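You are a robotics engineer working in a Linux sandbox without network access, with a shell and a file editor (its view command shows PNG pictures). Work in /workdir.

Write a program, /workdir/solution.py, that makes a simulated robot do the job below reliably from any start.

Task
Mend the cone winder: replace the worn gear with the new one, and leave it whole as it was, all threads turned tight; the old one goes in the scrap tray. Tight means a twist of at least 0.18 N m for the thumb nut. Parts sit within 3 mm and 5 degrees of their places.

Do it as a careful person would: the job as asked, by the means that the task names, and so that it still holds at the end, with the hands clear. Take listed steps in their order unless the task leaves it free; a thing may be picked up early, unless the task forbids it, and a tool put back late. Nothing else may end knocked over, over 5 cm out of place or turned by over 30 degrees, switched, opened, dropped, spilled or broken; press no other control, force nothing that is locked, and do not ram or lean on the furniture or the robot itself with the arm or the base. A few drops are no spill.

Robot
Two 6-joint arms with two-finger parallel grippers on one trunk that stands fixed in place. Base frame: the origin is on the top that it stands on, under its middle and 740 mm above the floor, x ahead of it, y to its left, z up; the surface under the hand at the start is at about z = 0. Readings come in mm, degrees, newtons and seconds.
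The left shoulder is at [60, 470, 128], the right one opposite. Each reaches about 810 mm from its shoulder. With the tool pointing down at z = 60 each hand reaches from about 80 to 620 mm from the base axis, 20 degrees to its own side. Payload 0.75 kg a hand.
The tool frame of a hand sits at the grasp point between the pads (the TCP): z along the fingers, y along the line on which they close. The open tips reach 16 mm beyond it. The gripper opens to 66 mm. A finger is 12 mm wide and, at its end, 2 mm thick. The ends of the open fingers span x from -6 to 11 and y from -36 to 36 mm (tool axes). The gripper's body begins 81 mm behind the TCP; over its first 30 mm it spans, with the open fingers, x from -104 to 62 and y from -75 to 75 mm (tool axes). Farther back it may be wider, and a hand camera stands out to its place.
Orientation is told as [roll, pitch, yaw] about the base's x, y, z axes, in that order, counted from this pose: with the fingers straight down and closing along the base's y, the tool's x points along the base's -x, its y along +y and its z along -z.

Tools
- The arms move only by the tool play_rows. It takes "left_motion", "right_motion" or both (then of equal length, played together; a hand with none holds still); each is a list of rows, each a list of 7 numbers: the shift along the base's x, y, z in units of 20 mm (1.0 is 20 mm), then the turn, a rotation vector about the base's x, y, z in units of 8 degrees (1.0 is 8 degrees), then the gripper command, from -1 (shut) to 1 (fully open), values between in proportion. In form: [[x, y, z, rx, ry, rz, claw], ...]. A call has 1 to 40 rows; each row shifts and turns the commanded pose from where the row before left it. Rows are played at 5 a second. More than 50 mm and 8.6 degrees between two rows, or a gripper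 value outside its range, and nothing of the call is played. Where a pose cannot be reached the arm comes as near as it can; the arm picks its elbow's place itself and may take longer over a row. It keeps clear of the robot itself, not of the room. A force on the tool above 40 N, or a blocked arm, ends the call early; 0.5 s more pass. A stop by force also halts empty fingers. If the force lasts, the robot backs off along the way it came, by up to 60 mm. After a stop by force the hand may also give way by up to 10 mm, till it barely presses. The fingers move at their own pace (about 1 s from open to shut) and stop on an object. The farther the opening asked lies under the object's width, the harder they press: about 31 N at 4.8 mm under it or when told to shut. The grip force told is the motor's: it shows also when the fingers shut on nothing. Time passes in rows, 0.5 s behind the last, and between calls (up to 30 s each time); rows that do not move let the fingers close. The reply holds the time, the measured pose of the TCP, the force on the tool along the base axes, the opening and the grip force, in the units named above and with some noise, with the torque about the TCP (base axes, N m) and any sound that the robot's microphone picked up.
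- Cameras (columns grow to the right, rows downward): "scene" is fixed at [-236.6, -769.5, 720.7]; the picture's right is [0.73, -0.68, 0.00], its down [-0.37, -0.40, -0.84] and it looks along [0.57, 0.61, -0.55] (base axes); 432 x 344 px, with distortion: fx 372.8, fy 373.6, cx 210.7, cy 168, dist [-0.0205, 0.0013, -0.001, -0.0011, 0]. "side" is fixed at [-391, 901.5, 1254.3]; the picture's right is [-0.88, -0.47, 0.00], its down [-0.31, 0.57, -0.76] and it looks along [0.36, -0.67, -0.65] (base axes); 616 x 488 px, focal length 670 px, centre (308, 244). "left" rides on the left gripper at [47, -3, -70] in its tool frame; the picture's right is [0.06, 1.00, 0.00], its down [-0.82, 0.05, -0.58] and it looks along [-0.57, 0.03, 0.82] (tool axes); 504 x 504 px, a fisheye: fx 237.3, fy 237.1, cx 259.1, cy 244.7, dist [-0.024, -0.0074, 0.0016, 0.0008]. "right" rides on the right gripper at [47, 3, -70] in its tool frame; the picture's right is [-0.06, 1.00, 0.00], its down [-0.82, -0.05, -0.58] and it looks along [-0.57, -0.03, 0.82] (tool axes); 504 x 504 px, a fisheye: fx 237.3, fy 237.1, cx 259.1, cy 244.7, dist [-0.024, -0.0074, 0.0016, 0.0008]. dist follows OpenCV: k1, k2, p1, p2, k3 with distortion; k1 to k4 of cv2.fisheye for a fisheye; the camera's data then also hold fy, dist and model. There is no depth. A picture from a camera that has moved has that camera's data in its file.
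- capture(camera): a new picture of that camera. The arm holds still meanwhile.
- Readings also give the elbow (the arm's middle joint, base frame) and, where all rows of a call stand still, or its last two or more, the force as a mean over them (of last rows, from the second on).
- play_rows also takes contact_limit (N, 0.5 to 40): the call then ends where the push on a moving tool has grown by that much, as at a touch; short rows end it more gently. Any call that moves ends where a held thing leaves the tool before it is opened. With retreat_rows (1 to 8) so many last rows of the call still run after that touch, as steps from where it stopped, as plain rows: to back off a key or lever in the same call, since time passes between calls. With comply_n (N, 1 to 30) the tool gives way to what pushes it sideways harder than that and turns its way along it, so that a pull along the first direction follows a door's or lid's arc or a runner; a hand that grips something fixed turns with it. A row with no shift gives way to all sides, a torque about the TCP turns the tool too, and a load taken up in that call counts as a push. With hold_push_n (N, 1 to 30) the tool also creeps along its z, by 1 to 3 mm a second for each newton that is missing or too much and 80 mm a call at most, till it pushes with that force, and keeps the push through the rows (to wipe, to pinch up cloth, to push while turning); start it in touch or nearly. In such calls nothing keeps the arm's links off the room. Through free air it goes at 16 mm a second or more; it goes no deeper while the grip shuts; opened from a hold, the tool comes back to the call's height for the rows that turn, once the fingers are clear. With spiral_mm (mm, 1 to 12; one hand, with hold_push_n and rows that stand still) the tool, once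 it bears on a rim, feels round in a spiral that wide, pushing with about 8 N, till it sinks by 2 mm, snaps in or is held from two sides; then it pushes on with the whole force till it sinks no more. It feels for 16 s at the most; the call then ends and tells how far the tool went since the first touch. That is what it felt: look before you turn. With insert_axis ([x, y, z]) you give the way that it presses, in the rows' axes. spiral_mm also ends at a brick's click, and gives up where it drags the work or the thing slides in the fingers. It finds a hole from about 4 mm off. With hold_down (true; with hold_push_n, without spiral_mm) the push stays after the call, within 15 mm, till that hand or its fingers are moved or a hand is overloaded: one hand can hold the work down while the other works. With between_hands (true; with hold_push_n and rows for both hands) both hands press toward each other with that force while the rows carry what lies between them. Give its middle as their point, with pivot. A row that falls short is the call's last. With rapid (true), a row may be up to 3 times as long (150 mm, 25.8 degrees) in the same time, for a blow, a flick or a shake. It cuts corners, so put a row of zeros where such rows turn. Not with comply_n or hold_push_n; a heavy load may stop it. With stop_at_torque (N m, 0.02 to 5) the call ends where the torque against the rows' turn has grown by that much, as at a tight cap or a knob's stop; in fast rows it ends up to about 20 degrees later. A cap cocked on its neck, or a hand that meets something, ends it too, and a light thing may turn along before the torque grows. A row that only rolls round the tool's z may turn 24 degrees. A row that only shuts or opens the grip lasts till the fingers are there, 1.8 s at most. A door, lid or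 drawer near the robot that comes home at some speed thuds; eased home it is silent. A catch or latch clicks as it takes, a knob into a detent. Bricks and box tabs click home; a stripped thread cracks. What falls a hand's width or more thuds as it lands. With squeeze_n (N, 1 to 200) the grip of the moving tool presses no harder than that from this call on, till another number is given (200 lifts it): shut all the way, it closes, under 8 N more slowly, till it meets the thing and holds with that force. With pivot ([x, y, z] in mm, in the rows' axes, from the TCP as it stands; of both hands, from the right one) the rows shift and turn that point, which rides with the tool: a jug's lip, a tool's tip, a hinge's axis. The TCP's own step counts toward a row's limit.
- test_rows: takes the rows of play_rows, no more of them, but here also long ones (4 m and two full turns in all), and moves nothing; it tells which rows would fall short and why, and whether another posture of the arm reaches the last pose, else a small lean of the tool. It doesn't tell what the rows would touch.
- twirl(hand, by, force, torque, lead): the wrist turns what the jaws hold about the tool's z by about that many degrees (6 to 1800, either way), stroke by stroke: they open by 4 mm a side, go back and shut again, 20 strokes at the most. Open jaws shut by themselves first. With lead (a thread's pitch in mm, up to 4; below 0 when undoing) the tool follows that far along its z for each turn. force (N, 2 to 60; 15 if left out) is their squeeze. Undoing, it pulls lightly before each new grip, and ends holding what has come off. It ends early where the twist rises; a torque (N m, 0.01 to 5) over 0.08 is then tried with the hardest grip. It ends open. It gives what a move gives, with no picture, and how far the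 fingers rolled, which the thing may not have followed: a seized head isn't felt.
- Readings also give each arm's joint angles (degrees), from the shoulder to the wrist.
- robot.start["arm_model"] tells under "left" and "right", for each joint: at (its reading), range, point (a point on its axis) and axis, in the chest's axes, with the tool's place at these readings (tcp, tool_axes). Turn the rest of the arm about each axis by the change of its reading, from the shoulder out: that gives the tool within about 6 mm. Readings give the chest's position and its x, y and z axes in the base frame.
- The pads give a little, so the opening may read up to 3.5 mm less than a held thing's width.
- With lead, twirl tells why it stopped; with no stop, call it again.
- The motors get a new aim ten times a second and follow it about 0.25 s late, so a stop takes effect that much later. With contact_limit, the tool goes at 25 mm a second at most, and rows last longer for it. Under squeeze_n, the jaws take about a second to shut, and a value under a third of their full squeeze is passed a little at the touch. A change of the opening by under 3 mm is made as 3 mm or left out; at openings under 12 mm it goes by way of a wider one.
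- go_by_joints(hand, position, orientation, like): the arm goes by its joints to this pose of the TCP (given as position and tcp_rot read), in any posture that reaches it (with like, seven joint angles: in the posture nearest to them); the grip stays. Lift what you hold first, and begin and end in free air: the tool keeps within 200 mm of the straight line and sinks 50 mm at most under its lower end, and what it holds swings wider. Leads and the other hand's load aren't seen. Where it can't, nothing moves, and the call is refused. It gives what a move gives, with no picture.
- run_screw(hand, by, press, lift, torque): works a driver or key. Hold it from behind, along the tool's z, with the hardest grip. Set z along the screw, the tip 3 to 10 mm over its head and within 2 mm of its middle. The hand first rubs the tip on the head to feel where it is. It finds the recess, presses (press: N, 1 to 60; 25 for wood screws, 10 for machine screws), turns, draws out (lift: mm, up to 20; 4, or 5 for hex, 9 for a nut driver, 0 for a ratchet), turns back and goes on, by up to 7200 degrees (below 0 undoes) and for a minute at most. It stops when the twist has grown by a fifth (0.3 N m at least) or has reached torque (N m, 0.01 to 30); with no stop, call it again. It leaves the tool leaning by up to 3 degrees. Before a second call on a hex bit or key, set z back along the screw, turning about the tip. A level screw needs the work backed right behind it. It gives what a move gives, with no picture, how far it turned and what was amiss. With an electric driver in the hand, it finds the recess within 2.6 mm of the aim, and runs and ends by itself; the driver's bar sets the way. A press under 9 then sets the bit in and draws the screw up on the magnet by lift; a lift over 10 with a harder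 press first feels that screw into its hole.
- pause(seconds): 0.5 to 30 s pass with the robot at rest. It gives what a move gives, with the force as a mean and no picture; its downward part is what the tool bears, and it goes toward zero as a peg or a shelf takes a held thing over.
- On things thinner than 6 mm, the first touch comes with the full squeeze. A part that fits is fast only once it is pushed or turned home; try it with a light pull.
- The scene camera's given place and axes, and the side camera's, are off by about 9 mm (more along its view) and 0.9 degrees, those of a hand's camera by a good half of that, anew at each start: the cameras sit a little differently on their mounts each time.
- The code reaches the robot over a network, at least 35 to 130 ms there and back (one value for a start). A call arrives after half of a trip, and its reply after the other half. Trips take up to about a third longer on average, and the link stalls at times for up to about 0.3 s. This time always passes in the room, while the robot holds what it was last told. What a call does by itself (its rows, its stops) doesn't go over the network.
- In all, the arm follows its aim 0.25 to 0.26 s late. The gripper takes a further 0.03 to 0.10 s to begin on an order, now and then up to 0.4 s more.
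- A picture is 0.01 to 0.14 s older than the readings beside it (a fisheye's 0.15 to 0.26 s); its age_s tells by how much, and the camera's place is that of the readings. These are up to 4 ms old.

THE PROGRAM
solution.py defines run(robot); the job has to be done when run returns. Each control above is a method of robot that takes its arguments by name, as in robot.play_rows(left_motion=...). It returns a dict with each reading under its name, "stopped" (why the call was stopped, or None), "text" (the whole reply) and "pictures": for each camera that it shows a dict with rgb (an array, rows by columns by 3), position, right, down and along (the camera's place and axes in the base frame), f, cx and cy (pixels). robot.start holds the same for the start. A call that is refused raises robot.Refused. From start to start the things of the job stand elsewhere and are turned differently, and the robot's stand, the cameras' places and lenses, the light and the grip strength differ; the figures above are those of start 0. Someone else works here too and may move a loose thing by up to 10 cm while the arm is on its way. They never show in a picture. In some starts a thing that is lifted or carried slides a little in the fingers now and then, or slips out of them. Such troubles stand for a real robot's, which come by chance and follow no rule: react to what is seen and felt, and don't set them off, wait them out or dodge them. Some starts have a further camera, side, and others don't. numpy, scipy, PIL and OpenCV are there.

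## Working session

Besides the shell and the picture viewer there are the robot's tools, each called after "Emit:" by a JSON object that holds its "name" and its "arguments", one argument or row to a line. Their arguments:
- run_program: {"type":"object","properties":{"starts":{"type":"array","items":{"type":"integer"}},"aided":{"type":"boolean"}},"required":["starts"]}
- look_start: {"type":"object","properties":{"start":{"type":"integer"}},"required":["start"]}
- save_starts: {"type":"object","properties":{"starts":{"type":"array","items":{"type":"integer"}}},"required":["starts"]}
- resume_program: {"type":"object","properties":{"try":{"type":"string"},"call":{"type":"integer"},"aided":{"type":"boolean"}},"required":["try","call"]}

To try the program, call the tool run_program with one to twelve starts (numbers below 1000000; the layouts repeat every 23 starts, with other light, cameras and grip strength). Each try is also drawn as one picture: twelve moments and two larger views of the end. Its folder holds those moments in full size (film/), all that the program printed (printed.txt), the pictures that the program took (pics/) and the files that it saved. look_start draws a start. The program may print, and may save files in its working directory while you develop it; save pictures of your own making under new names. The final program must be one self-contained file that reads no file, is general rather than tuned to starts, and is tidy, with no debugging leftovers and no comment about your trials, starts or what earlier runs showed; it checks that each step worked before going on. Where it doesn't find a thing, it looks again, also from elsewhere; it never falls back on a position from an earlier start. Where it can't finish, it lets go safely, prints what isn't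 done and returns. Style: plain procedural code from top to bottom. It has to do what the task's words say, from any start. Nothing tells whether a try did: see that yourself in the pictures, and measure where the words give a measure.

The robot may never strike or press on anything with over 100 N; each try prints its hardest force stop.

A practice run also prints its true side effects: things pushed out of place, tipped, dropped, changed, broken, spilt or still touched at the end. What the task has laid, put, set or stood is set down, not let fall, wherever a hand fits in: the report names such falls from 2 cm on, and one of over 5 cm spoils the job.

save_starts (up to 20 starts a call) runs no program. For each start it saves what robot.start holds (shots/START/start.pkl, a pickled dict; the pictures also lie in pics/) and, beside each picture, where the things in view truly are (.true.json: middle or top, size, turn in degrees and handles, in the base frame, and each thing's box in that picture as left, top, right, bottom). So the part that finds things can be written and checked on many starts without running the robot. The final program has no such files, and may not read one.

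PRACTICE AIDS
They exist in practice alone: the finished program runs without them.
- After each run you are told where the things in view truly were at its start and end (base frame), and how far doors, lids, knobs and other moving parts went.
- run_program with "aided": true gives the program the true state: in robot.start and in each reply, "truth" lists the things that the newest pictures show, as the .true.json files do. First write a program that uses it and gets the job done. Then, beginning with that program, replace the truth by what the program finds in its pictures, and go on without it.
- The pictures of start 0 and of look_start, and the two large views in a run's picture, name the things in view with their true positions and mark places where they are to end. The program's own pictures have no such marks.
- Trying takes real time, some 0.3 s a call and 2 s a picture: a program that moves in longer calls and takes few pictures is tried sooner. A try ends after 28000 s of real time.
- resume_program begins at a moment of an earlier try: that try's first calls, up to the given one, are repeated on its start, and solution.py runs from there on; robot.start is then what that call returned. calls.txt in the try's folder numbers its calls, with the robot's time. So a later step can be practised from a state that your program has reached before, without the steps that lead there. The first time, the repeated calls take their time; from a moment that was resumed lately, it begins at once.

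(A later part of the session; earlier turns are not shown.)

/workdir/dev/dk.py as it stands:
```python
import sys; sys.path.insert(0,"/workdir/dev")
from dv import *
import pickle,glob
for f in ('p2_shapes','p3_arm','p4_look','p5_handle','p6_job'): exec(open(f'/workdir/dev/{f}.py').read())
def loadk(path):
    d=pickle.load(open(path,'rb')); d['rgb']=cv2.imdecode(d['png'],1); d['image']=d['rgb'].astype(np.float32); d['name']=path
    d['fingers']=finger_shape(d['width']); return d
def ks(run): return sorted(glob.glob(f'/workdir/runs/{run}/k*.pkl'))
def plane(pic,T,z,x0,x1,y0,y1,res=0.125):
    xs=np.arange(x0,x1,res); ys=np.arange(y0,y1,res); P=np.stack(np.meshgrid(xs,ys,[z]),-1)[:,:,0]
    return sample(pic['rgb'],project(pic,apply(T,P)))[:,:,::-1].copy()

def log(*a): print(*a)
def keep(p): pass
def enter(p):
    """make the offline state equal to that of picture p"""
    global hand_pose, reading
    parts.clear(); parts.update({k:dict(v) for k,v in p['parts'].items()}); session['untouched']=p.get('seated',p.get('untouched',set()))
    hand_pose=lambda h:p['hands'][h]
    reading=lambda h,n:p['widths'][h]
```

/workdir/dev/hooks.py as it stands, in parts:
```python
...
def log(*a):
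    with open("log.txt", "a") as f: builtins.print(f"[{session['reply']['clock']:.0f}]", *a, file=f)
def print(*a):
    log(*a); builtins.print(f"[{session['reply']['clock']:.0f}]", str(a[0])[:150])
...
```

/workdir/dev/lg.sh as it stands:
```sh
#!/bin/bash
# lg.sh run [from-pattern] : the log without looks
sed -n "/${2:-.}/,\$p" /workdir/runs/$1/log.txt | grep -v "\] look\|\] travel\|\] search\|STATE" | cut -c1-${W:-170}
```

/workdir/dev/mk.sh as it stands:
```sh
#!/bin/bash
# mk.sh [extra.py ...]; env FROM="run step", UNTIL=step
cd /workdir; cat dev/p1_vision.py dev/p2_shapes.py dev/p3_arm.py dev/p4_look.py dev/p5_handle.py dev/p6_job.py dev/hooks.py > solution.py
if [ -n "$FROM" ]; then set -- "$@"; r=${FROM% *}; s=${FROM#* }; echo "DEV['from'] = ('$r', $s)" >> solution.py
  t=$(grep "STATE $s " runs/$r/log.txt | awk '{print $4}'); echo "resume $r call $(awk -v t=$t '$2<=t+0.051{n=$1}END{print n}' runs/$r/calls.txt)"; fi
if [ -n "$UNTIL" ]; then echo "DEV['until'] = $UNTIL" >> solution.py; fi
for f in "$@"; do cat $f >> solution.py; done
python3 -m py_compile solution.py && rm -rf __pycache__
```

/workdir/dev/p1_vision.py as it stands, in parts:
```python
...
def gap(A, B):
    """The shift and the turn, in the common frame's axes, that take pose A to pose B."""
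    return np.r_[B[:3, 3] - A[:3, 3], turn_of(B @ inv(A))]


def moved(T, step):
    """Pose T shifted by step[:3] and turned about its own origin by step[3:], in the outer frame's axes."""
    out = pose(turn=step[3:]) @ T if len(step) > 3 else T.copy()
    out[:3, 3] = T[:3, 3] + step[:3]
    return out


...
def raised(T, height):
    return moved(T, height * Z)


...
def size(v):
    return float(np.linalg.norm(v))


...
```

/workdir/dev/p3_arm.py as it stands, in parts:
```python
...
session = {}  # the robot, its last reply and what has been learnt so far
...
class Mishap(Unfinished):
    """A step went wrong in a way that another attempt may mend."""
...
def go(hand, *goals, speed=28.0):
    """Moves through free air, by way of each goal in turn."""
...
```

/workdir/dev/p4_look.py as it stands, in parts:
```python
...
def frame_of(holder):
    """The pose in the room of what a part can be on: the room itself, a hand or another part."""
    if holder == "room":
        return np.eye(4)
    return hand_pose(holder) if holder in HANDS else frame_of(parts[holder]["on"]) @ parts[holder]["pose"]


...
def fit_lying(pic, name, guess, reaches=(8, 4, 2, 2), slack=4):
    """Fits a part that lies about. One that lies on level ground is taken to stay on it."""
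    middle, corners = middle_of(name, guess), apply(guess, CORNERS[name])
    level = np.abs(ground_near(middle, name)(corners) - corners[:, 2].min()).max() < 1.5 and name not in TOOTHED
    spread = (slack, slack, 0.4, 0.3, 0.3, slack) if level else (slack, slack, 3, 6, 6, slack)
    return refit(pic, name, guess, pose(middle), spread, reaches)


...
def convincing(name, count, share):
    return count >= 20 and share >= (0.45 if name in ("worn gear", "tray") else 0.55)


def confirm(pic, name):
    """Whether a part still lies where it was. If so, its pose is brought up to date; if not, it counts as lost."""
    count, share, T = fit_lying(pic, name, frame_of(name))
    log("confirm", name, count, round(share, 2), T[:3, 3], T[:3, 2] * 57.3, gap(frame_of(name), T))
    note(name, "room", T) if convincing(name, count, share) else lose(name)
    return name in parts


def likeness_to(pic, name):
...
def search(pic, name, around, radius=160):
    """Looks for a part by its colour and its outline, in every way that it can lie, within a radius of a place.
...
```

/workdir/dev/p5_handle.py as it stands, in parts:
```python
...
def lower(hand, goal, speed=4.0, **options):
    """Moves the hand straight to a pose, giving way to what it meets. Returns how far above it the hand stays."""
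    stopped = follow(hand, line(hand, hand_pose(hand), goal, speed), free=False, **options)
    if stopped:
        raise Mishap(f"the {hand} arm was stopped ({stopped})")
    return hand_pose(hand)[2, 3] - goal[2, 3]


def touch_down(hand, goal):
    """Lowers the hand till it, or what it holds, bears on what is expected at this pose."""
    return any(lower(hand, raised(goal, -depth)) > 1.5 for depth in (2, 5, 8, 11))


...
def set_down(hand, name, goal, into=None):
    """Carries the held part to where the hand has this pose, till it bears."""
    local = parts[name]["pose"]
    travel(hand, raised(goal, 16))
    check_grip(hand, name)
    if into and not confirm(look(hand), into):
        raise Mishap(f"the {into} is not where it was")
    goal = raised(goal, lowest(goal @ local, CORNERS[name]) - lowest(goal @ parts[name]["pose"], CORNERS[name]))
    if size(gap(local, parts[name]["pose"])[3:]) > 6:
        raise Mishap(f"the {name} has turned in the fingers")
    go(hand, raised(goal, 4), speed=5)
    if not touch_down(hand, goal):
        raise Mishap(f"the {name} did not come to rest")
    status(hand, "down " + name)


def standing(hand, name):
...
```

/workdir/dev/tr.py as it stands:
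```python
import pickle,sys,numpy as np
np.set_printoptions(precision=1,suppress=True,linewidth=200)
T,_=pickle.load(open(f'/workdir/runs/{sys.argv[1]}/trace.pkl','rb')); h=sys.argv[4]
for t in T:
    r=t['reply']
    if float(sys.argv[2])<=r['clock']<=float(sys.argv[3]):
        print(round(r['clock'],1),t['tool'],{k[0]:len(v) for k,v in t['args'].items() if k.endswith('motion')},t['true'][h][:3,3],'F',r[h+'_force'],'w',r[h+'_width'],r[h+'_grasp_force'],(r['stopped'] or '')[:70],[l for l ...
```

```bash
cd /workdir && W=200 dev/lg.sh 052_start504 "STEP 10" | head -50; echo; W=200 dev/lg.sh 052_start516 "STEP 8" | head -30
```

```text
[563] STEP 10 fit_loose bridge
[566] grip bridge 267 0.98 [-0.02 -0.05 -0.06  0.02  0.09 -0.12] 1
[576] grip bridge 216 0.83 [ 0.05 -0.    0.05  0.02 -0.03 -0.  ] 1
[581] trim 2 [1.17 0.11 0.21] [ -0.25   1.   -10.29   0.08]
[581] grip bridge 232 0.9 [-0.    0.01  0.02  0.04 -0.01 -0.01] 1
[596] trim 9 [0.69 0.17 0.32] [ 0.33 -0.12 -2.03  0.04]
[596] over bridge [-0.33  0.12 23.03 -0.29  0.18 -0.04]
[597] sunk bridge [-0.58  0.07 14.69  0.5   0.42 -0.03] [-1.   2.9 -1.1]
[600] in 8.5 left [ 0.74 24.04 82.48] [-0.59  0.88 90.07] F [0.4, 2.1, 19.1] M [0.28, 0.1, -0.02] w 29.4 32.4 None []
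[600] Mishap: the bridge does not go down
[606] grip bridge 220 0.89 [ 0.18 -0.04 -1.53  0.01  3.25  0.01] 3
[608] grip bridge 231 0.87 [-0.01  0.   -0.12 -0.01  0.24 -0.  ] 3
[610] trim 1 [0.02 0.27 1.12] [-0.31  1.85 -9.08  0.37]
[610] grip bridge 224 0.85 [-0.03  0.01  0.01  0.    0.02 -0.  ] 3
[622] trim 7 [1.24 0.16 0.04] [ 0.12  0.42 -4.59  0.14]
[622] over bridge [-0.12 -0.42 25.59 -0.56 -0.01 -0.14]
[624] sunk bridge [-0.18  0.28 15.59  0.42  0.35 -0.11] [-1.2  3.2 -2.5]
[627] in 0.5 left [ 0.8  23.   74.59] [ 2.84 -2.13 89.73] F [0.1, -0.2, 2.2] M [-0.13, 0.04, 0.0] w 29.4 33.0 None []
[630] seated bridge 165 0.91 [ 0.58 -0.16  0.46 -0.22  0.42 -0.16]
[630] STEP 11 put_nut_on left
[635] confirm nut 87 0.82 [ 87.4  209.09  10.44] [-0.32 -0.44 57.3 ] [ 0.11 -0.05 -0.82  0.74 -0.26  0.  ]
[643] confirm nut 86 0.81 [ 87.8  209.38  10.67] [-0.93  0.08 57.29] [ 0.4   0.29  0.23 -0.52 -0.61  0.02]
[646] confirm nut 95 0.9 [ 87.29 209.59  11.62] [-1.23 -0.82 57.28] [-0.51  0.21  0.95  0.9  -0.3  -0.  ]
[654] trim 4 [1.14 0.52 0.25] [-0.47 -0.42 -1.28  0.7 ]
[655] shut nut left [ 90.44 209.28  33.  ] [ 0.7  -1.49 -0.7 ] F [-1.4, 0.8, -0.3] M [-0.05, -0.1, 0.0] w 25.4 33.0 None []
[657] grip nut 91 0.9 [ 0.29  0.17 -0.18  0.02  0.02  0.  ] 0
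[665] grip nut 93 0.95 [ 0.16  0.04 -0.24  0.01 -0.03  0.  ] 0
[671] trim 2 [1.43 0.89 0.34] [ 0.8   0.63 -7.46 -0.04]
[671] grip nut 89 0.89 [ 0.02  0.04 -0.16  0.    0.01  0.  ] 0
[677] trim 3 [0.81 0.23 0.19] [-0.23 -0.11 -2.09 -0.04]
[677] over nut [ 0.23  0.11 13.09  0.1   0.    0.  ]
[678] sunk nut [ 0.3  -0.16 10.3   0.18  0.    0.  ] [-1.3 -2.2  4.4]
[680] sunk nut [ 0.3  -0.26 10.2   0.18  0.    0.  ] [ 0.1 -1.1  4.4]
[682] grip nut 91 0.93 [ 0.04 -0.02 -0.01  0.01  0.12  0.  ] 0
[686] trim 2 [0.59 0.32 0.14] [-0.39  0.03 -3.63 -0.05]
[686] over nut [ 1.59 -0.03 14.63  0.41  0.    0.  ]
[688] sunk nut [ 1.13 -0.47 10.93  0.13  0.    0.  ] [-2.1  2.1  2.3]
[689] sunk nut [ 0.58 -0.31 10.42  0.09  0.    0.  ] [-2.3  0.2  2.6]
[691] grip nut 95 0.95 [ 0.04 -0.04 -0.03 -0.    0.07 -0.  ] 0
[698] trim 4 [0.81 0.32 0.26] [-0.28 -0.24 -2.06  0.16]
[698] over nut [ 0.88  1.28 13.06  0.25  0.    0.  ]
[700] sunk nut [ 0.89  0.98 11.76  0.25  0.    0.  ] [-0.2  0.4  8.8]
[701] sunk nut [ 0.9   0.48 11.26  0.25  0.    0.  ] [-0.1 -2.   3.6]
[703] grip nut 88 0.89 [ 0.1   0.02 -0.17  0.01  0.03  0.  ] 1
[712] trim 5 [0.18 0.22 0.03] [-0.27  0.14 -3.21  0.95]
[712] over nut [-0.33  0.9  14.21  0.49  0.    0.  ]
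[714] sunk nut [-0.22 -0.12 10.59  0.3   0.    0.  ] [-1.9  3.8  4.8]
[715] sunk nut [-0.22 -0.12 10.59  0.3   0.    0.  ] [-0.2  0.3  4.3]
[717] grip nut 87 0.9 [ 0.06 -0.02 -0.12  0.01  0.07 -0.  ] 1
[721] trim 2 [0.05 0.07 0.14] [-0.14  0.37 -2.95  1.25]

[462] STEP 8 scrap_worn_gear right
[484] trim 7 [1.17 0.12 0.32] [-0.04  0.22 -1.47 -0.65]
[486] shut worn gear right [ 0.31 -3.57 59.77] [ -0.03   0.1  -79.36] F [0.4, -1.2, 0.7] M [0.11, -0.08, 0.04] w 20.7 33.2 None []
[493] grip worn gear 135 0.66 [-0.17  0.19 -0.91  0.01 -0.01  5.65] 0
[502] confirm tray 81 0.72 [  14.56 -349.4    11.08] [-0.   -0.01 57.3 ] [ 0.09  0.39  0.06 -0.   -0.    0.04]
[505] grip worn gear 120 0.54 [-0.04  0.1  -0.08 -0.01 -0.23  5.29] 0
[505] confirm tray 113 1.0 [  14.36 -349.16   11.29] [-0.01 -0.07 57.3 ] [-0.2   0.24  0.21  0.06 -0.01 -0.  ]
[510] down worn gear right [  14.96 -352.41   42.07] [  0.48   0.21 -79.76] F [-2.9, -2.4, 19.2] M [-0.09, 0.3, 0.05] w 20.3 33.0 None []
[514] confirm worn gear 142 0.51 [  13.76 -349.45   14.76] [ 0.36  0.07 57.3 ] [ 0.25 -0.5   1.51 -0.11  0.22 -6.24]
[514] STEP 9 fit_loose new gear
[519] confirm new gear 302 0.99 [-109.76 -178.27    0.9 ] [-0.13 -1.31 57.28] [ 0.17 -0.01  0.09 -0.05  0.11 -0.02]
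[523] confirm new gear 244 0.87 [-109.76 -178.62   -0.39] [ 0.17 -0.17 57.3 ] [-0.   -0.35 -1.29 -1.13  0.3  -0.08]
[526] confirm new gear 210 0.83 [-109.64 -178.82    0.42] [ 0.04 -0.03 57.3 ] [ 0.12 -0.19  0.81 -0.14 -0.13  0.08]
[532] trim 3 [0.11 0.35 0.7 ] [-0.53 -0.6   0.1  -0.85]
[534] shut new gear right [-108.78 -182.37   27.31] [  0.43  -0.02 -79.15] F [-1.3, -1.5, -0.4] M [0.11, -0.07, 0.0] w 20.7 33.3 None ['stops so far: 1, the hardest at 40 N']
[535] grip new gear 184 0.86 [-0.07  0.25 -0.45 -0.02 -0.07  0.13] 0
[540] grip new gear 188 0.89 [-0.05  0.1   1.31 -0.21 -0.39  0.16] 1
[544] trim 2 [0.52 0.32 0.08] [-0.52 -0.5  -9.55 -0.52]
[544] grip new gear 194 0.93 [-0.03  0.02  0.04 -0.15 -0.03 -0.05] 1
[555] trim 6 [0.6  0.33 0.01] [ 0.34 -0.34 -2.26 -0.55]
[555] over new gear [-0.34  0.34 48.26  0.35  0.    0.  ]
[556] sunk new gear [-0.53  0.11 40.27  0.42  0.    0.  ] [-1.7 -2.7 -0.4]
[562] in 1.0 right [ 0.46 -3.25 60.72] [  0.46   0.67 -79.85] F [0.5, -1.9, 16.9] M [-0.24, 0.2, 0.03] w 20.7 33.1 None ['stops so far: 1, the hardest at 40 N']
[565] seated new gear 185 0.88 [-0.1   0.06  0.6   0.27  0.    0.  ]
[565] STEP 10 fit_loose bridge
[568] grip bridge 269 1.0 [ 0.04  0.01 -0.16 -0.03  0.41  0.02] 1
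[577] grip bridge 222 0.86 [-0.01  0.   -0.01 -0.03  0.02 -0.  ] 1
[580] trim 1 [0.24 0.32 0.53] [-0.2   1.28 -8.84  0.07]
[580] grip bridge 243 0.92 [ 0.06  0.01  0.04 -0.01 -0.04 -0.  ] 1
[587] trim 4 [0.08 0.3  0.13] [-0.52  0.23 -2.91 -0.02]
```

```bash
cd /workdir && grep -h "confirm tray\|confirm worn" runs/05[02]*/log.txt runs/048*/log.txt | awk '{print $3,$4,$5,$6}' | sort | awk '{printf "%s | ", $0} END {print ""}' | fold -w 200; grep -h "down worn" runs/05[02]*/log.txt runs/048*/log.txt | cut -c1-150
```

```text
tray 100 0.98 [ | tray 101 0.99 [ | tray 102 0.65 [ | tray 102 0.89 [ | tray 102 0.96 [ | tray 103 0.97 [ | tray 103 0.99 [ | tray 103 1.0 [ | tray 104 0.95 [ | tray 105 1.0 [ | tray 106 0.91 [ | tray
 106 0.95 [ | tray 106 1.0 [ | tray 107 1.0 [ | tray 108 0.98 [ | tray 109 0.69 [ | tray 109 0.96 [ | tray 109 0.97 [ | tray 110 0.98 [ | tray 110 0.99 [ | tray 110 0.99 [ | tray 111 0.7 [ | tray 111 
0.7 [ | tray 111 0.99 [ | tray 112 0.71 [ | tray 112 0.72 [ | tray 112 0.94 [ | tray 113 1.0 [ | tray 114 0.72 [ | tray 116 0.73 [ | tray 119 0.76 [ | tray 123 0.78 [ | tray 126 0.79 [ | tray 132 0.85
 [ | tray 140 0.89 [ | tray 141 0.9 [ | tray 142 0.9 [ | tray 142 0.91 [ | tray 143 0.91 [ | tray 144 0.9 [ | tray 145 0.91 [ | tray 145 0.92 [ | tray 146 0.92 [ | tray 146 0.92 [ | tray 146 0.94 [ | 
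tray 147 0.94 [ | tray 148 0.94 [ | tray 148 0.95 [ | tray 149 0.96 [ | tray 150 0.95 [ | tray 150 0.95 [ | tray 150 0.96 [ | tray 151 0.97 [ | tray 152 0.97 [ | tray 152 0.97 [ | tray 153 0.98 [ | tr
ay 153 0.98 [ | tray 154 0.97 [ | tray 154 0.97 [ | tray 154 0.97 [ | tray 154 0.98 [ | tray 154 0.99 [ | tray 155 0.98 [ | tray 156 1.0 [ | tray 156 1.0 [ | tray 157 0.99 [ | tray 158 1.0 [ | tray 16
2 0.95 [ | tray 33 0.3 [ | tray 65 0.65 [ | tray 67 0.66 [ | tray 72 0.73 [ | tray 75 0.71 [ | tray 76 0.7 [ | tray 78 0.73 [ | tray 80 0.72 [ | tray 80 0.74 [ | tray 81 0.72 [ | tray 83 0.75 [ | tray
 84 0.86 [ | tray 87 0.85 [ | tray 88 0.96 [ | tray 90 0.79 [ | tray 90 0.93 [ | tray 91 0.97 [ | tray 92 0.86 [ | tray 92 1.0 [ | tray 96 0.91 [ | tray 96 0.97 [ | tray 99 0.98 [ | tray 99 0.99 [ | w
orn gear 129 0.55 | worn gear 141 0.51 | worn gear 142 0.51 | worn gear 146 0.53 | worn gear 148 0.57 | worn gear 149 0.55 | worn gear 150 0.55 | worn gear 150 0.55 | worn gear 152 0.56 | worn gear 15
3 0.56 | worn gear 155 0.56 | worn gear 156 0.57 | worn gear 157 0.61 | worn gear 162 0.59 | worn gear 162 0.59 | worn gear 165 0.61 | worn gear 166 0.61 | worn gear 169 0.57 | worn gear 171 0.58 | wo
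rn gear 171 0.59 | worn gear 172 0.61 | worn gear 175 0.62 | worn gear 177 0.63 | worn gear 179 0.69 | worn gear 180 0.59 | worn gear 181 0.58 | worn gear 181 0.6 | worn gear 182 0.61 | worn gear 185 
0.6 | worn gear 186 0.61 | worn gear 189 0.69 | worn gear 19 0.09 | worn gear 190 0.6 | worn gear 191 0.61 | worn gear 191 0.62 | worn gear 194 0.63 | worn gear 197 0.64 | worn gear 198 0.63 | worn ge
ar 198 0.65 | worn gear 199 0.64 | worn gear 199 0.65 | worn gear 200 0.78 | worn gear 206 0.67 | worn gear 206 0.71 | worn gear 211 0.66 | worn gear 212 0.68 | worn gear 215 0.68 | worn gear 216 0.69
 | 
[510] down worn gear right [  15.98 -353.73   40.93] [ -0.02  -0.13 -79.89] F [-1.3, 0.7, 9.2] M [-0.1, 0.3, 0.0] w 20.6 32.8 None []
[519] down worn gear right [  15.89 -353.61   40.61] [  0.32  -0.04 -79.88] F [-2.5, -2.4, 19.3] M [-0.01, 0.26, 0.04] w 20.7 33.2 None []
[507] down worn gear right [  16.56 -351.13   40.99] [  0.13   0.12 -80.03] F [-0.6, -1.6, 10.0] M [-0.08, 0.09, 0.0] w 20.9 32.7 None []
[553] down worn gear right [  17.94 -350.6    42.14] [  1.32   2.91 -79.78] F [-4.1, -3.3, 25.1] M [-0.11, 0.12, 0.06] w 20.8 31.9 None []
[544] down worn gear right [  14.78 -353.85   42.13] [  0.18  -0.13 -79.76] F [-3.9, -1.7, 15.2] M [0.02, 0.2, 0.01] w 20.8 33.1 None []
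[502] down worn gear right [  15.46 -353.64   40.89] [ -0.08  -0.14 -79.99] F [-2.5, -1.5, 9.2] M [-0.12, 0.29, 0.06] w 20.8 33.0 None []
[523] down worn gear right [  15.15 -353.43   42.58] [  0.39   0.68 -80.26] F [-1.5, -2.2, 12.6] M [-0.21, 0.08, -0.01] w 20.8 33.2 None []
[527] down worn gear right [  16.43 -352.61   40.1 ] [  1.09   0.11 -79.94] F [-1.2, -1.8, 15.6] M [-0.11, 0.3, 0.1] w 20.2 33.0 None []
[510] down worn gear right [  15.1  -352.74   42.76] [  0.15   0.15 -79.68] F [-2.8, -1.0, 13.0] M [-0.11, 0.31, 0.03] w 20.7 32.8 None []
[514] down worn gear right [  17.28 -352.59   40.15] [ -0.    -0.74 -80.1 ] F [-2.8, -1.8, 18.0] M [-0.06, 0.32, 0.08] w 20.8 32.6 None []
[510] down worn gear right [  14.96 -352.41   42.07] [  0.48   0.21 -79.76] F [-2.9, -2.4, 19.2] M [-0.09, 0.3, 0.05] w 20.3 33.0 None []
[465] down worn gear right [  15.75 -353.64   44.04] [  0.35   0.33 -79.87] F [-2.9, -2.6, 22.9] M [-0.15, 0.27, 0.02] w 20.6 32.6 None []
[486] down worn gear right [  15.2  -353.51   41.7 ] [  0.59   0.15 -79.89] F [-0.8, -0.8, 11.9] M [0.02, 0.27, 0.01] w 20.9 33.1 None []
[462] down worn gear right [  15.31 -352.34   40.38] [  0.62   0.06 -79.97] F [-5.4, -1.2, 25.0] M [-0.03, 0.28, 0.07] w 20.7 32.8 None []
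[476] down worn gear right [  16.95 -352.17   40.69] [  1.19   0.55 -79.85] F [-3.7, -4.0, 24.2] M [-0.05, 0.27, 0.05] w 20.8 33.0 None []
[464] down worn gear right [  16.01 -352.86   40.33] [ -0.13  -0.06 -80.01] F [-2.3, -1.0, 14.8] M [-0.11, 0.32, -0.02] w 20.6 33.1 None []
[474] down worn gear right [  31.57 -254.14   41.69] [  1.     0.06 -79.99] F [-2.8, -4.1, 19.7] M [-0.13, 0.27, 0.05] w 20.8 32.8 None []
[468] down worn gear right [  16.53 -352.4    43.55] [ -0.03  -0.31 -80.14] F [-3.8, -1.9, 24.2] M [-0.01, 0.19, 0.08] w 20.5 32.8 None []
[479] down worn gear right [  21.84 -271.65   42.39] [  0.95   0.6  -79.88] F [-1.9, -2.4, 18.7] M [-0.1, 0.19, 0.01] w 20.8 32.8 None []
[478] down worn gear right [  16.05 -352.87   40.5 ] [  0.67  -0.29 -79.91] F [-3.6, -2.0, 24.4] M [0.0, 0.28, 0.03] w 20.8 33.4 None []
[450] down worn gear right [  16.53 -351.2    38.83] [  1.24   0.53 -80.24] F [-1.8, -1.5, 19.3] M [-0.18, 0.42, 0.04] w 20.7 33.3 None []
[498] down worn gear right [  24.52 -350.49   41.99] [  0.48   0.12 -80.07] F [-1.7, -0.3, 12.5] M [-0.13, 0.29, -0.05] w 20.4 32.7 None []
[471] down worn gear right [  50.03 -237.98   42.8 ] [  0.68   0.62 -79.77] F [-2.4, -2.1, 14.1] M [-0.17, 0.3, 0.07] w 20.9 32.2 None []
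```

```bash
cd /workdir && W=170 dev/lg.sh 052_start504 "STEP 11" | sed -n 30,80p; grep -n "ENTRIES\s*=\|LOOSE\s*=" dev/p*.py; for f in runs/05[02]*/log.txt runs/048*/log.txt; do echo -n "$(basename $(dirname $f)): "; grep "sunk nut" $f | sed 's/.*sunk nut \[//' | awk '{printf "%s ", $3}'; echo; done
```

```text
[717] grip nut 87 0.9 [ 0.06 -0.02 -0.12  0.01  0.07 -0.  ] 1
[721] trim 2 [0.05 0.07 0.14] [-0.14  0.37 -2.95  1.25]
[721] over nut [-1.06 -0.37 13.95  0.56  0.    0.  ]
[723] sunk nut [-1.05 -0.59 10.53  0.36  0.    0.  ] [0.6 2.  4.1]
[724] sunk nut [-0.19 -0.95  8.31  0.13  0.    0.  ] [ 1.2 -1.   0.8]
[734] twisted left [-2.32  3.13 94.62] [  1.41  -0.16 123.87] F [-2.1, 5.8, 3.4] M [-0.09, -0.02, 0.06] w 25.4 32.7 None []
[737] pull left [-2.22  3.23 94.62] [  1.41  -0.16 123.77] F [1.2, -2.7, -9.8] M [-0.19, -0.09, 0.0] w 25.4 33.0 None []
[743] nut at 83 0.85 [ 0.01 -0.27  6.36  0.27  0.    0.  ] 5.8
[751] trim 4 [0.47 0.53 0.01] [ 0.58  0.28 -0.56  0.52]
[752] shut nut left [-0.4   4.83 93.97] [ 0.23  0.26 94.21] F [-1.2, 3.3, 0.0] M [-0.03, -0.05, -0.01] w 25.4 32.7 None []
[771] twisted [0.09, 0.06, 0.09, 0.07, 0.11, 0.04, 0.05, 0.09, 0.04, 0.07, 0.05, -0.02, 0.06, 0.01, 0.04, 0.08] left [-3.48  3.8  93.34] [  0.86   1.09 134.52] F [0.8, 0.
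[777] nut at 78 0.77 [0.22 0.06 4.48 0.2  0.   0.  ] 5.2
[780] trim 1 [0.9  0.53 0.36] [ 0.63 -0.03 -0.93  0.1 ]
[781] shut nut left [-0.77  4.72 92.39] [-0.11  0.54 94.64] F [-2.0, 2.0, -0.2] M [0.02, 0.01, -0.03] w 25.7 33.3 None []
[801] twisted [0.04, 0.07, 0.04, 0.05, 0.06, 0.08, 0.04, 0.03, 0.05, 0.1, 0.08, 0.05, 0.1, 0.04, 0.02, 0.04] left [-3.26  3.59 91.85] [  0.67   1.29 135.04] F [-0.6, 3.3,
[806] nut at 88 0.9 [ 0.03 -0.28  4.18  0.17  0.    0.  ] 3.4
[812] trim 3 [1.26 0.04 0.35] [-0.13  0.51 -1.41  0.49]
[813] shut nut left [-0.65  4.03 92.57] [-0.35  0.44 94.24] F [0.8, -1.8, 0.8] M [0.11, 0.04, -0.01] w 25.7 33.3 None []
[832] twisted [0.01, 0.05, 0.02, 0.03, 0.04, 0.02, 0.01, 0.03, 0.04, 0.06, 0.08, 0.08, 0.05, 0.05, 0.05, 0.07] left [-2.84  2.8  92.33] [  0.38   1.26 134.84] F [-1.3, 3.
[838] nut at 83 0.85 [ 0.14 -0.26  2.64  0.26  0.    0.  ] 3.1
[841] trim 1 [1.18 0.05 0.84] [ 0.27 -0.71 -1.21  0.39]
[842] shut nut left [-0.89  4.45 90.95] [-0.06  0.06 94.33] F [-2.0, 2.3, -0.3] M [-0.1, -0.15, 0.01] w 25.4 33.2 None []
[861] twisted [0.08, 0.05, 0.09, 0.08, 0.02, 0.04, 0.03, 0.05, 0.03, 0.02, 0.05, 0.05, 0.03, 0.02, 0.07, 0.03] left [-3.58  3.71 90.72] [  0.63   0.76 135.14] F [-1.2, 3.
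[867] nut at 84 0.84 [ 0.09 -0.18  1.64  0.23  0.    0.  ] 1.5
[872] trim 2 [0.48 0.27 0.23] [-0.37  0.16 -0.51  0.26]
[873] shut nut left [-0.76  4.35 89.05] [-0.2  -0.12 94.45] F [0.6, -1.7, 0.7] M [0.01, -0.01, 0.03] w 25.7 33.1 None []
[892] twisted [0.04, 0.07, 0.08, 0.09, 0.04, 0.02, 0.0, 0.02, 0.04, 0.01, 0.04, 0.03, 0.04, 0.06, 0.02, 0.06] left [-3.14  3.31 88.33] [  0.38   0.84 134.96] F [-0.4, -1.
[897] nut at 88 0.89 [ 0.14 -0.35  0.82  0.3   0.    0.  ] 0.5
[900] trim 1 [0.59 0.68 0.35] [-0.79  0.13 -0.62  0.37]
[901] shut nut left [-1.06  5.14 88.54] [-0.12 -0.19 94.35] F [0.2, 1.6, -0.3] M [-0.03, -0.03, 0.02] w 25.7 33.2 None []
[917] twisted [0.02, 0.06, 0.09, 0.05, 0.09, 0.06, 0.05, 0.03, 0.05, 0.03, 0.05, 0.12, 0.37] left [-2.98  0.19 88.58] [  -1.39   -1.99 -163.22] F [1.1, -2.6, -0.1] M [0.1
[921] nut at 104 0.99 [0.02 0.3  0.5  0.21 0.   0.  ] 0.0
[926] trim 2 [0.11 0.   0.14] [ 0.05 -0.16  0.12  0.18]
[927] shut nut left [ 0.3  -2.45 87.39] [  0.11  -0.17 -70.47] F [0.3, 2.5, 0.2] M [0.05, 0.15, 0.01] w 25.4 33.0 None []
[928] tighten [0.   0.43 0.5 ]
[932] seated nut 85 0.83 [0.12 0.09 0.46 0.09 0.   0.  ]
[932] STEP 12 press_on head
[946] confirm head 49 0.71 [ 101.62 -172.28   11.79] [-2.12  3.8  57.13] [ 0.94 -6.11 -0.14 -4.22 -1.58 -0.1 ]
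[950] confirm head 78 0.86 [ 101.62 -172.84   11.94] [-0.08  0.81 57.29] [-0.   -0.57  0.16  3.    2.05 -0.01]
[952] confirm head 77 0.79 [ 101.61 -172.6    11.49] [-0.02  0.24 57.3 ] [-0.01  0.24 -0.46  0.56  0.05 -0.15]
[962] trim 4 [0.41 0.16 0.26] [-0.13 -0.43 -0.47 -0.54]
[963] shut head right [ 102.44 -175.73   37.46] [  0.08  -0.19 -79.2 ] F [-1.4, -1.3, 0.2] M [0.11, -0.01, -0.06] w 34.3 32.5 None []
[964] grip head 78 0.83 [ 0.14 -0.01 -0.04 -0.1  -0.13  0.01] 0
[968] grip head 78 0.89 [ 0.08  0.01  0.    0.01 -0.08  0.  ] 0
[972] trim 1 [0.06 0.35 0.55] [-0.87 -0.96 -9.09 -0.12]
[972] grip head 84 0.89 [ 0.01  0.   -0.    0.    0.02 -0.  ] 0
[978] trim 3 [0.05 0.23 0.16] [-0.41 -0.28 -3.06 -0.43]
[978] over head [ 0.41  0.28 18.06  0.7   0.    0.  ]
[980] sunk head [ 0.1   0.22 10.98  0.26  0.    0.  ] [-0.6 -4.3  1.4]
[981] press 6 4.7 right [  0.16 -53.25  99.61] [  0.65   0.32 -79.93] F [-1.6, -3.3, 16.9] M [-0.17, 0.18, 0.04] w 34.3 33.2 None []
[982] press 12 3.9 right [  0.25 -53.14  98.81] [  0.66   0.32 -80.12] F [-2.2, -2.2, 16.5] M [0.06, 0.04, 0.01] w 34.3 32.7 None []
dev/p2_shapes.py:68:ENTRIES = {"worn gear": 46, "new gear": 46, "bridge": 21, "nut": 11, "head": 15, "crank": 15}  # the pin's end over each seat
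dev/p2_shapes.py:69:LOOSE = {"nut": 7.0, "head": 5.0, "crank": 3.0}  # how high over its seat a part rests when it is not made fast
050_start202: 8.28 
050_start207: 9.81 9.72 7.54 
050_start208: 10.33 10.23 10.26 8.09 
050_start209: 8.61 8.61 
050_start211: 8.5 
050_start324: 10.98 10.97 8.74 8.74 
050_start400: 8.04 
050_start404: 8.15 
052_start503: 7.91 
052_start504: 10.3 10.2 10.93 10.42 11.76 11.26 10.59 10.59 10.53 8.31 
052_start516: 8.23 
048_start309: 8.38 
048_start310: 10.26 10.26 10.04 7.95 
048_start311: 8.55 8.53 
048_start313: 8.16 
048_start314: 8.83 8.83 
048_start315: 8.05 
048_start316: 10.17 10.17 11.2 11. 11.35 11.35 11.14 11.14 8.39 
048_start321: 8.16 
048_start322: 7.77 
048_start324: 
048_start327: 10.09 9.99 7.75 
048_start329: 9.4 7.63 
```

```bash
cd /workdir && python3 dev/tr.py 052_start516 505 515 right | cut -c1-220
```

```text
509.3 play_rows {'r': 4} [  13.9 -353.    43.6] F [-0.4, 0.9, 1.3] w 20.5 32.5  []
510.0 play_rows {'r': 1} [  15.  -352.4   42.1] F [-2.9, -2.4, 19.2] w 20.3 33.0  []
510.8 play_rows {'r': 1} [  14.  -352.6   40. ] F [2.2, 1.7, 1.9] w 19.9 33.1 stopped in row 1 (right hand): the force on the tool passed its limit  []
511.9 play_rows {'r': 1} [  14.  -352.6   40. ] F [0.9, 0.9, -1.8] w 44.1 0.1  []
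513.5 play_rows {'r': 5} [  16.5 -351.3   77.8] F [0.7, 1.5, -2.6] w 44.1 0.1  []
```

```bash
cd /workdir && mkdir -p dev/old/ctx10 && cp dev/p?_*.py dev/hooks.py dev/old/ctx10/ && python3 - <<'E'
import re
p='dev/p5_handle.py'; s=open(p).read()
old='''    go(hand, raised(goal, 4), speed=5)
    if not touch_down(hand, goal):
        raise Mishap(f"the {name} did not come to rest")
'''
new='''    go(hand, raised(goal, 4), speed=5)
    if into:  # the tray is light and slides when it is pressed on
        lower(hand, raised(goal, -1))
    elif not touch_down(hand, goal):
        raise Mishap(f"the {name} did not come to rest")
'''
assert old in s; s=s.replace(old,new); open(p,'w').write(s)
p='dev/p4_look.py'; s=open(p).read()
old='''    return count >= 20 and share >= (0.45 if name in ("worn gear", "tray") else 0.55)
'''
new='''    return count >= 20 and share >= {"worn gear": 0.38, "tray": 0.45}.get(name, 0.55)  # the worn gear lacks teeth
'''
assert old in s; s=s.replace(old,new)
old='''    count, share, T = fit_lying(pic, name, frame_of(name))
    log("confirm"'''
new='''    count, share, T = fit_lying(pic, name, frame_of(name))
    if share < 0.8:
        nudged = fit_lying(pic, name, frame_of(name), (20, 14, 8, 4, 2, 2), 10)
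        log("nudged", name, count, round(share, 2), nudged[0], round(nudged[1], 2), gap(T, nudged[2]))
        count, share, T = nudged if nudged[1] > share + 0.15 and nudged[0] > count else (count, share, T)
    log("confirm"'''
assert old in s; s=s.replace(old,new); open(p,'w').write(s)
E
cat > dev/e20.py <<'E'
# offline: confirm() with a stale pose of the tray / gear
from dk import *
np.set_printoptions(precision=1, suppress=True, linewidth=200)
import sys
rng=np.random.default_rng(0)
for run in ('052_start503','050_start202','048_start321','048_start329'):
    for path in ks(run)[-2:]:
        p=loadk(path)
        for name in ('tray','worn gear'):
            enter(p); session['last seen']={}
            if name not in parts: continue
            c0,s0,T0=fit_lying(p,name,frame_of(name))
            out=[]
            for d in ((9,0),(0,9),(-9,0),(0,-9),(6,6),(14,0),(0,-14),(25,0),(0,40)):
                G=moved(T0,(*d,0))
                a=fit_lying(p,name,G); b=fit_lying(p,name,G,(20,14,8,4,2,2),10)
                out.append(f"{a[1]:.2f}/{size(gap(T0,a[2])[:2]):.0f}>{b[1]:.2f}/{size(gap(T0,b[2])[:2]):.0f}")
            print(run,name[:4],round(s0,2),' '.join(out))
E
cd dev && time python3 e20.py
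```

```text
052_start503 tray 0.85 0.40/8>0.86/0 0.40/9>0.86/0 0.41/8>0.75/0 0.40/9>0.90/0 0.71/1>0.91/0 0.37/13>0.77/1 0.38/13>0.90/0 0.33/24>0.34/21 0.24/40>0.24/38
052_start503 worn 0.61 0.07/9>0.64/0 0.07/9>0.60/0 0.09/9>0.63/0 0.07/10>0.62/0 0.08/9>0.64/0 0.05/13>0.05/12 0.05/14>0.07/13 0.02/26>0.04/25 0.04/41>0.03/38
052_start503 tray 0.76 0.38/8>0.72/1 0.35/9>0.78/0 0.41/8>0.71/0 0.27/9>0.76/0 0.73/1>0.78/1 0.38/13>0.72/1 0.32/13>0.74/0 0.32/24>0.34/20 0.20/40>0.21/38
052_start503 worn 0.6 0.07/9>0.62/0 0.07/9>0.64/0 0.09/9>0.61/0 0.07/10>0.63/0 0.08/9>0.62/0 0.05/12>0.04/12 0.04/14>0.07/13 0.03/25>0.04/25 0.04/41>0.03/38
050_start202 tray 0.94 0.41/8>0.94/0 0.39/9>0.94/0 0.42/9>0.94/0 0.40/9>0.94/0 0.92/0>0.94/0 0.37/14>0.93/0 0.38/13>0.94/0 0.33/24>0.33/21 0.24/39>0.25/38
050_start202 worn 0.62 0.08/9>0.63/0 0.11/9>0.62/0 0.11/9>0.62/0 0.06/9>0.63/0 0.08/9>0.61/0 0.05/12>0.05/12 0.05/15>0.08/13 0.04/25>0.04/25 0.01/40>0.04/39
050_start202 tray 0.92 0.40/9>0.92/0 0.40/9>0.92/0 0.41/9>0.92/0 0.40/9>0.92/0 0.93/0>0.92/0 0.37/14>0.92/0 0.38/14>0.92/0 0.33/24>0.33/22 0.25/39>0.27/36
050_start202 worn 0.64 0.08/9>0.65/0 0.09/9>0.65/0 0.09/9>0.63/0 0.08/9>0.64/0 0.09/9>0.65/0 0.06/13>0.07/13 0.04/14>0.07/13 0.04/25>0.04/25 0.01/40>0.03/39
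048_start321 tray 0.97 0.40/8>0.98/0 0.40/8>0.97/0 0.41/8>0.97/0 0.41/8>0.97/0 0.97/0>0.98/0 0.39/13>0.98/0 0.51/12>0.97/0 0.34/24>0.35/22 0.35/40>0.32/35
048_start321 worn 0.63 0.08/9>0.64/0 0.07/9>0.63/0 0.10/9>0.62/0 0.07/10>0.63/0 0.09/9>0.63/0 0.03/14>0.06/13 0.04/15>0.05/13 0.04/25>0.05/25 0.03/40>0.04/39
048_start321 tray 0.98 0.40/8>0.98/0 0.40/8>0.98/0 0.41/8>0.98/0 0.39/8>0.98/0 0.98/0>0.98/0 0.39/13>0.98/0 0.53/11>0.98/0 0.34/24>0.35/21 0.32/40>0.31/35
048_start321 worn 0.59 0.08/9>0.61/0 0.07/9>0.60/0 0.08/9>0.60/0 0.07/10>0.60/0 0.09/9>0.60/0 0.04/13>0.05/13 0.03/15>0.06/13 0.04/25>0.03/27 0.02/40>0.03/39
048_start329 tray 0.98 0.41/8>0.98/0 0.40/8>0.98/0 0.41/8>0.97/0 0.40/8>0.97/0 0.44/5>0.98/0 0.40/13>0.98/0 0.52/12>0.97/0 0.33/24>0.35/20 0.36/39>0.38/37
048_start329 worn 0.7 0.09/9>0.71/0 0.07/9>0.71/0 0.11/9>0.70/0 0.08/9>0.71/0 0.08/9>0.71/0 0.05/13>0.05/13 0.04/14>0.06/12 0.04/24>0.05/25 0.03/40>0.03/40
048_start329 tray 0.99 0.40/8>0.99/0 0.40/8>0.99/0 0.42/8>0.99/0 0.40/8>0.99/0 0.43/5>0.99/0 0.38/13>0.99/0 0.54/12>0.99/0 0.33/24>0.34/20 0.36/39>0.38/37
048_start329 worn 0.69 0.09/9>0.71/0 0.07/9>0.71/0 0.11/9>0.71/0 0.09/9>0.71/0 0.09/9>0.71/0 0.04/13>0.06/13 0.04/14>0.06/13 0.03/25>0.05/25 0.04/40>0.03/40
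real	0m22.278s
user	0m22.350s
sys	0m0.100s
```

```bash
cd /workdir && for f in runs/05[02]*/log.txt runs/04[3-8]*/log.txt; do echo -n "$(basename $(dirname $f)): "; grep "search tray" $f | python3 -c "
import sys,re,collections
d=collections.OrderedDict()
for l in sys.stdin:
    t=l.split(']')[0]; m=re.search(r'\] (\d+) ([\d.]+) \[',l[len(t)+1:]); d.setdefault(t,[]).append((float(m.group(2)),int(m.group(1))))
print([ (t,sorted(v)[::-1][:3]) for t,v in d.items()])
"; done | cut -c1-220
```

```text
050_start202: [('[107', [(0.91, 159), (0.91, 159), (0.9, 158)])]
050_start207: [('[109', [(0.6, 103), (0.6, 102), (0.53, 92)])]
050_start208: [('[110', [(0.76, 154), (0.74, 151), (0.73, 149)])]
050_start209: [('[115', [(0.86, 163), (0.86, 163), (0.85, 162)])]
050_start211: [('[128', [(0.77, 131), (0.76, 130), (0.76, 129)])]
050_start324: [('[108', [(0.89, 183), (0.88, 182), (0.87, 179)])]
050_start400: [('[112', [(0.73, 126), (0.73, 126), (0.73, 126)])]
050_start404: [('[109', [(0.59, 120), (0.58, 117), (0.53, 104)])]
052_start503: [('[108', [(0.71, 144), (0.69, 141), (0.68, 136)])]
052_start504: [('[105', [(0.76, 156), (0.75, 154), (0.75, 152)])]
052_start516: [('[107', [(0.69, 140), (0.67, 132), (0.67, 132)])]
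043_start110: [('[142', [(0.89, 163), (0.83, 156), (0.81, 152)])]
043_start111: [('[78', [(0.72, 146), (0.68, 139), (0.65, 134)])]
043_start112: [('[75', [(0.74, 145), (0.68, 129), (0.67, 132)])]
043_start113: [('[73', [(0.69, 141), (0.69, 140), (0.69, 137)])]
043_start114: [('[77', [(0.85, 189), (0.84, 188), (0.84, 187)])]
043_start124: [('[76', [(0.67, 137), (0.67, 137), (0.67, 137)])]
048_start309: [('[81', [(0.82, 168), (0.78, 160), (0.76, 157)])]
048_start310: [('[82', [(0.7, 139), (0.7, 138), (0.69, 137)])]
048_start311: [('[76', [(0.74, 150), (0.74, 149), (0.74, 149)])]
048_start313: [('[81', [(0.82, 166), (0.77, 157), (0.76, 155)])]
048_start314: [('[76', [(0.71, 141), (0.7, 139), (0.7, 139)])]
048_start315: [('[79', [(0.81, 185), (0.8, 183), (0.79, 181)])]
048_start316: [('[80', [(0.89, 157), (0.89, 156), (0.89, 156)])]
048_start321: [('[81', [(0.94, 207), (0.94, 207), (0.93, 206)])]
048_start322: [('[77', [(0.8, 163), (0.74, 151), (0.74, 151)])]
048_start324: [('[77', [(0.67, 135), (0.66, 134), (0.66, 133)])]
048_start327: [('[76', [(0.74, 151), (0.74, 150), (0.73, 149)]), ('[489', [(0.89, 94), (0.77, 82), (0.71, 76)])]
048_start329: [('[82', [(0.96, 203), (0.96, 203), (0.95, 202)])]
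```

```bash
cd /workdir && sed -i 's/{"worn gear": 0.38, "tray": 0.45}/{"worn gear": 0.38, "tray": 0.5}/' dev/p4_look.py && dev/mk.sh
```

```text
(no output)
```

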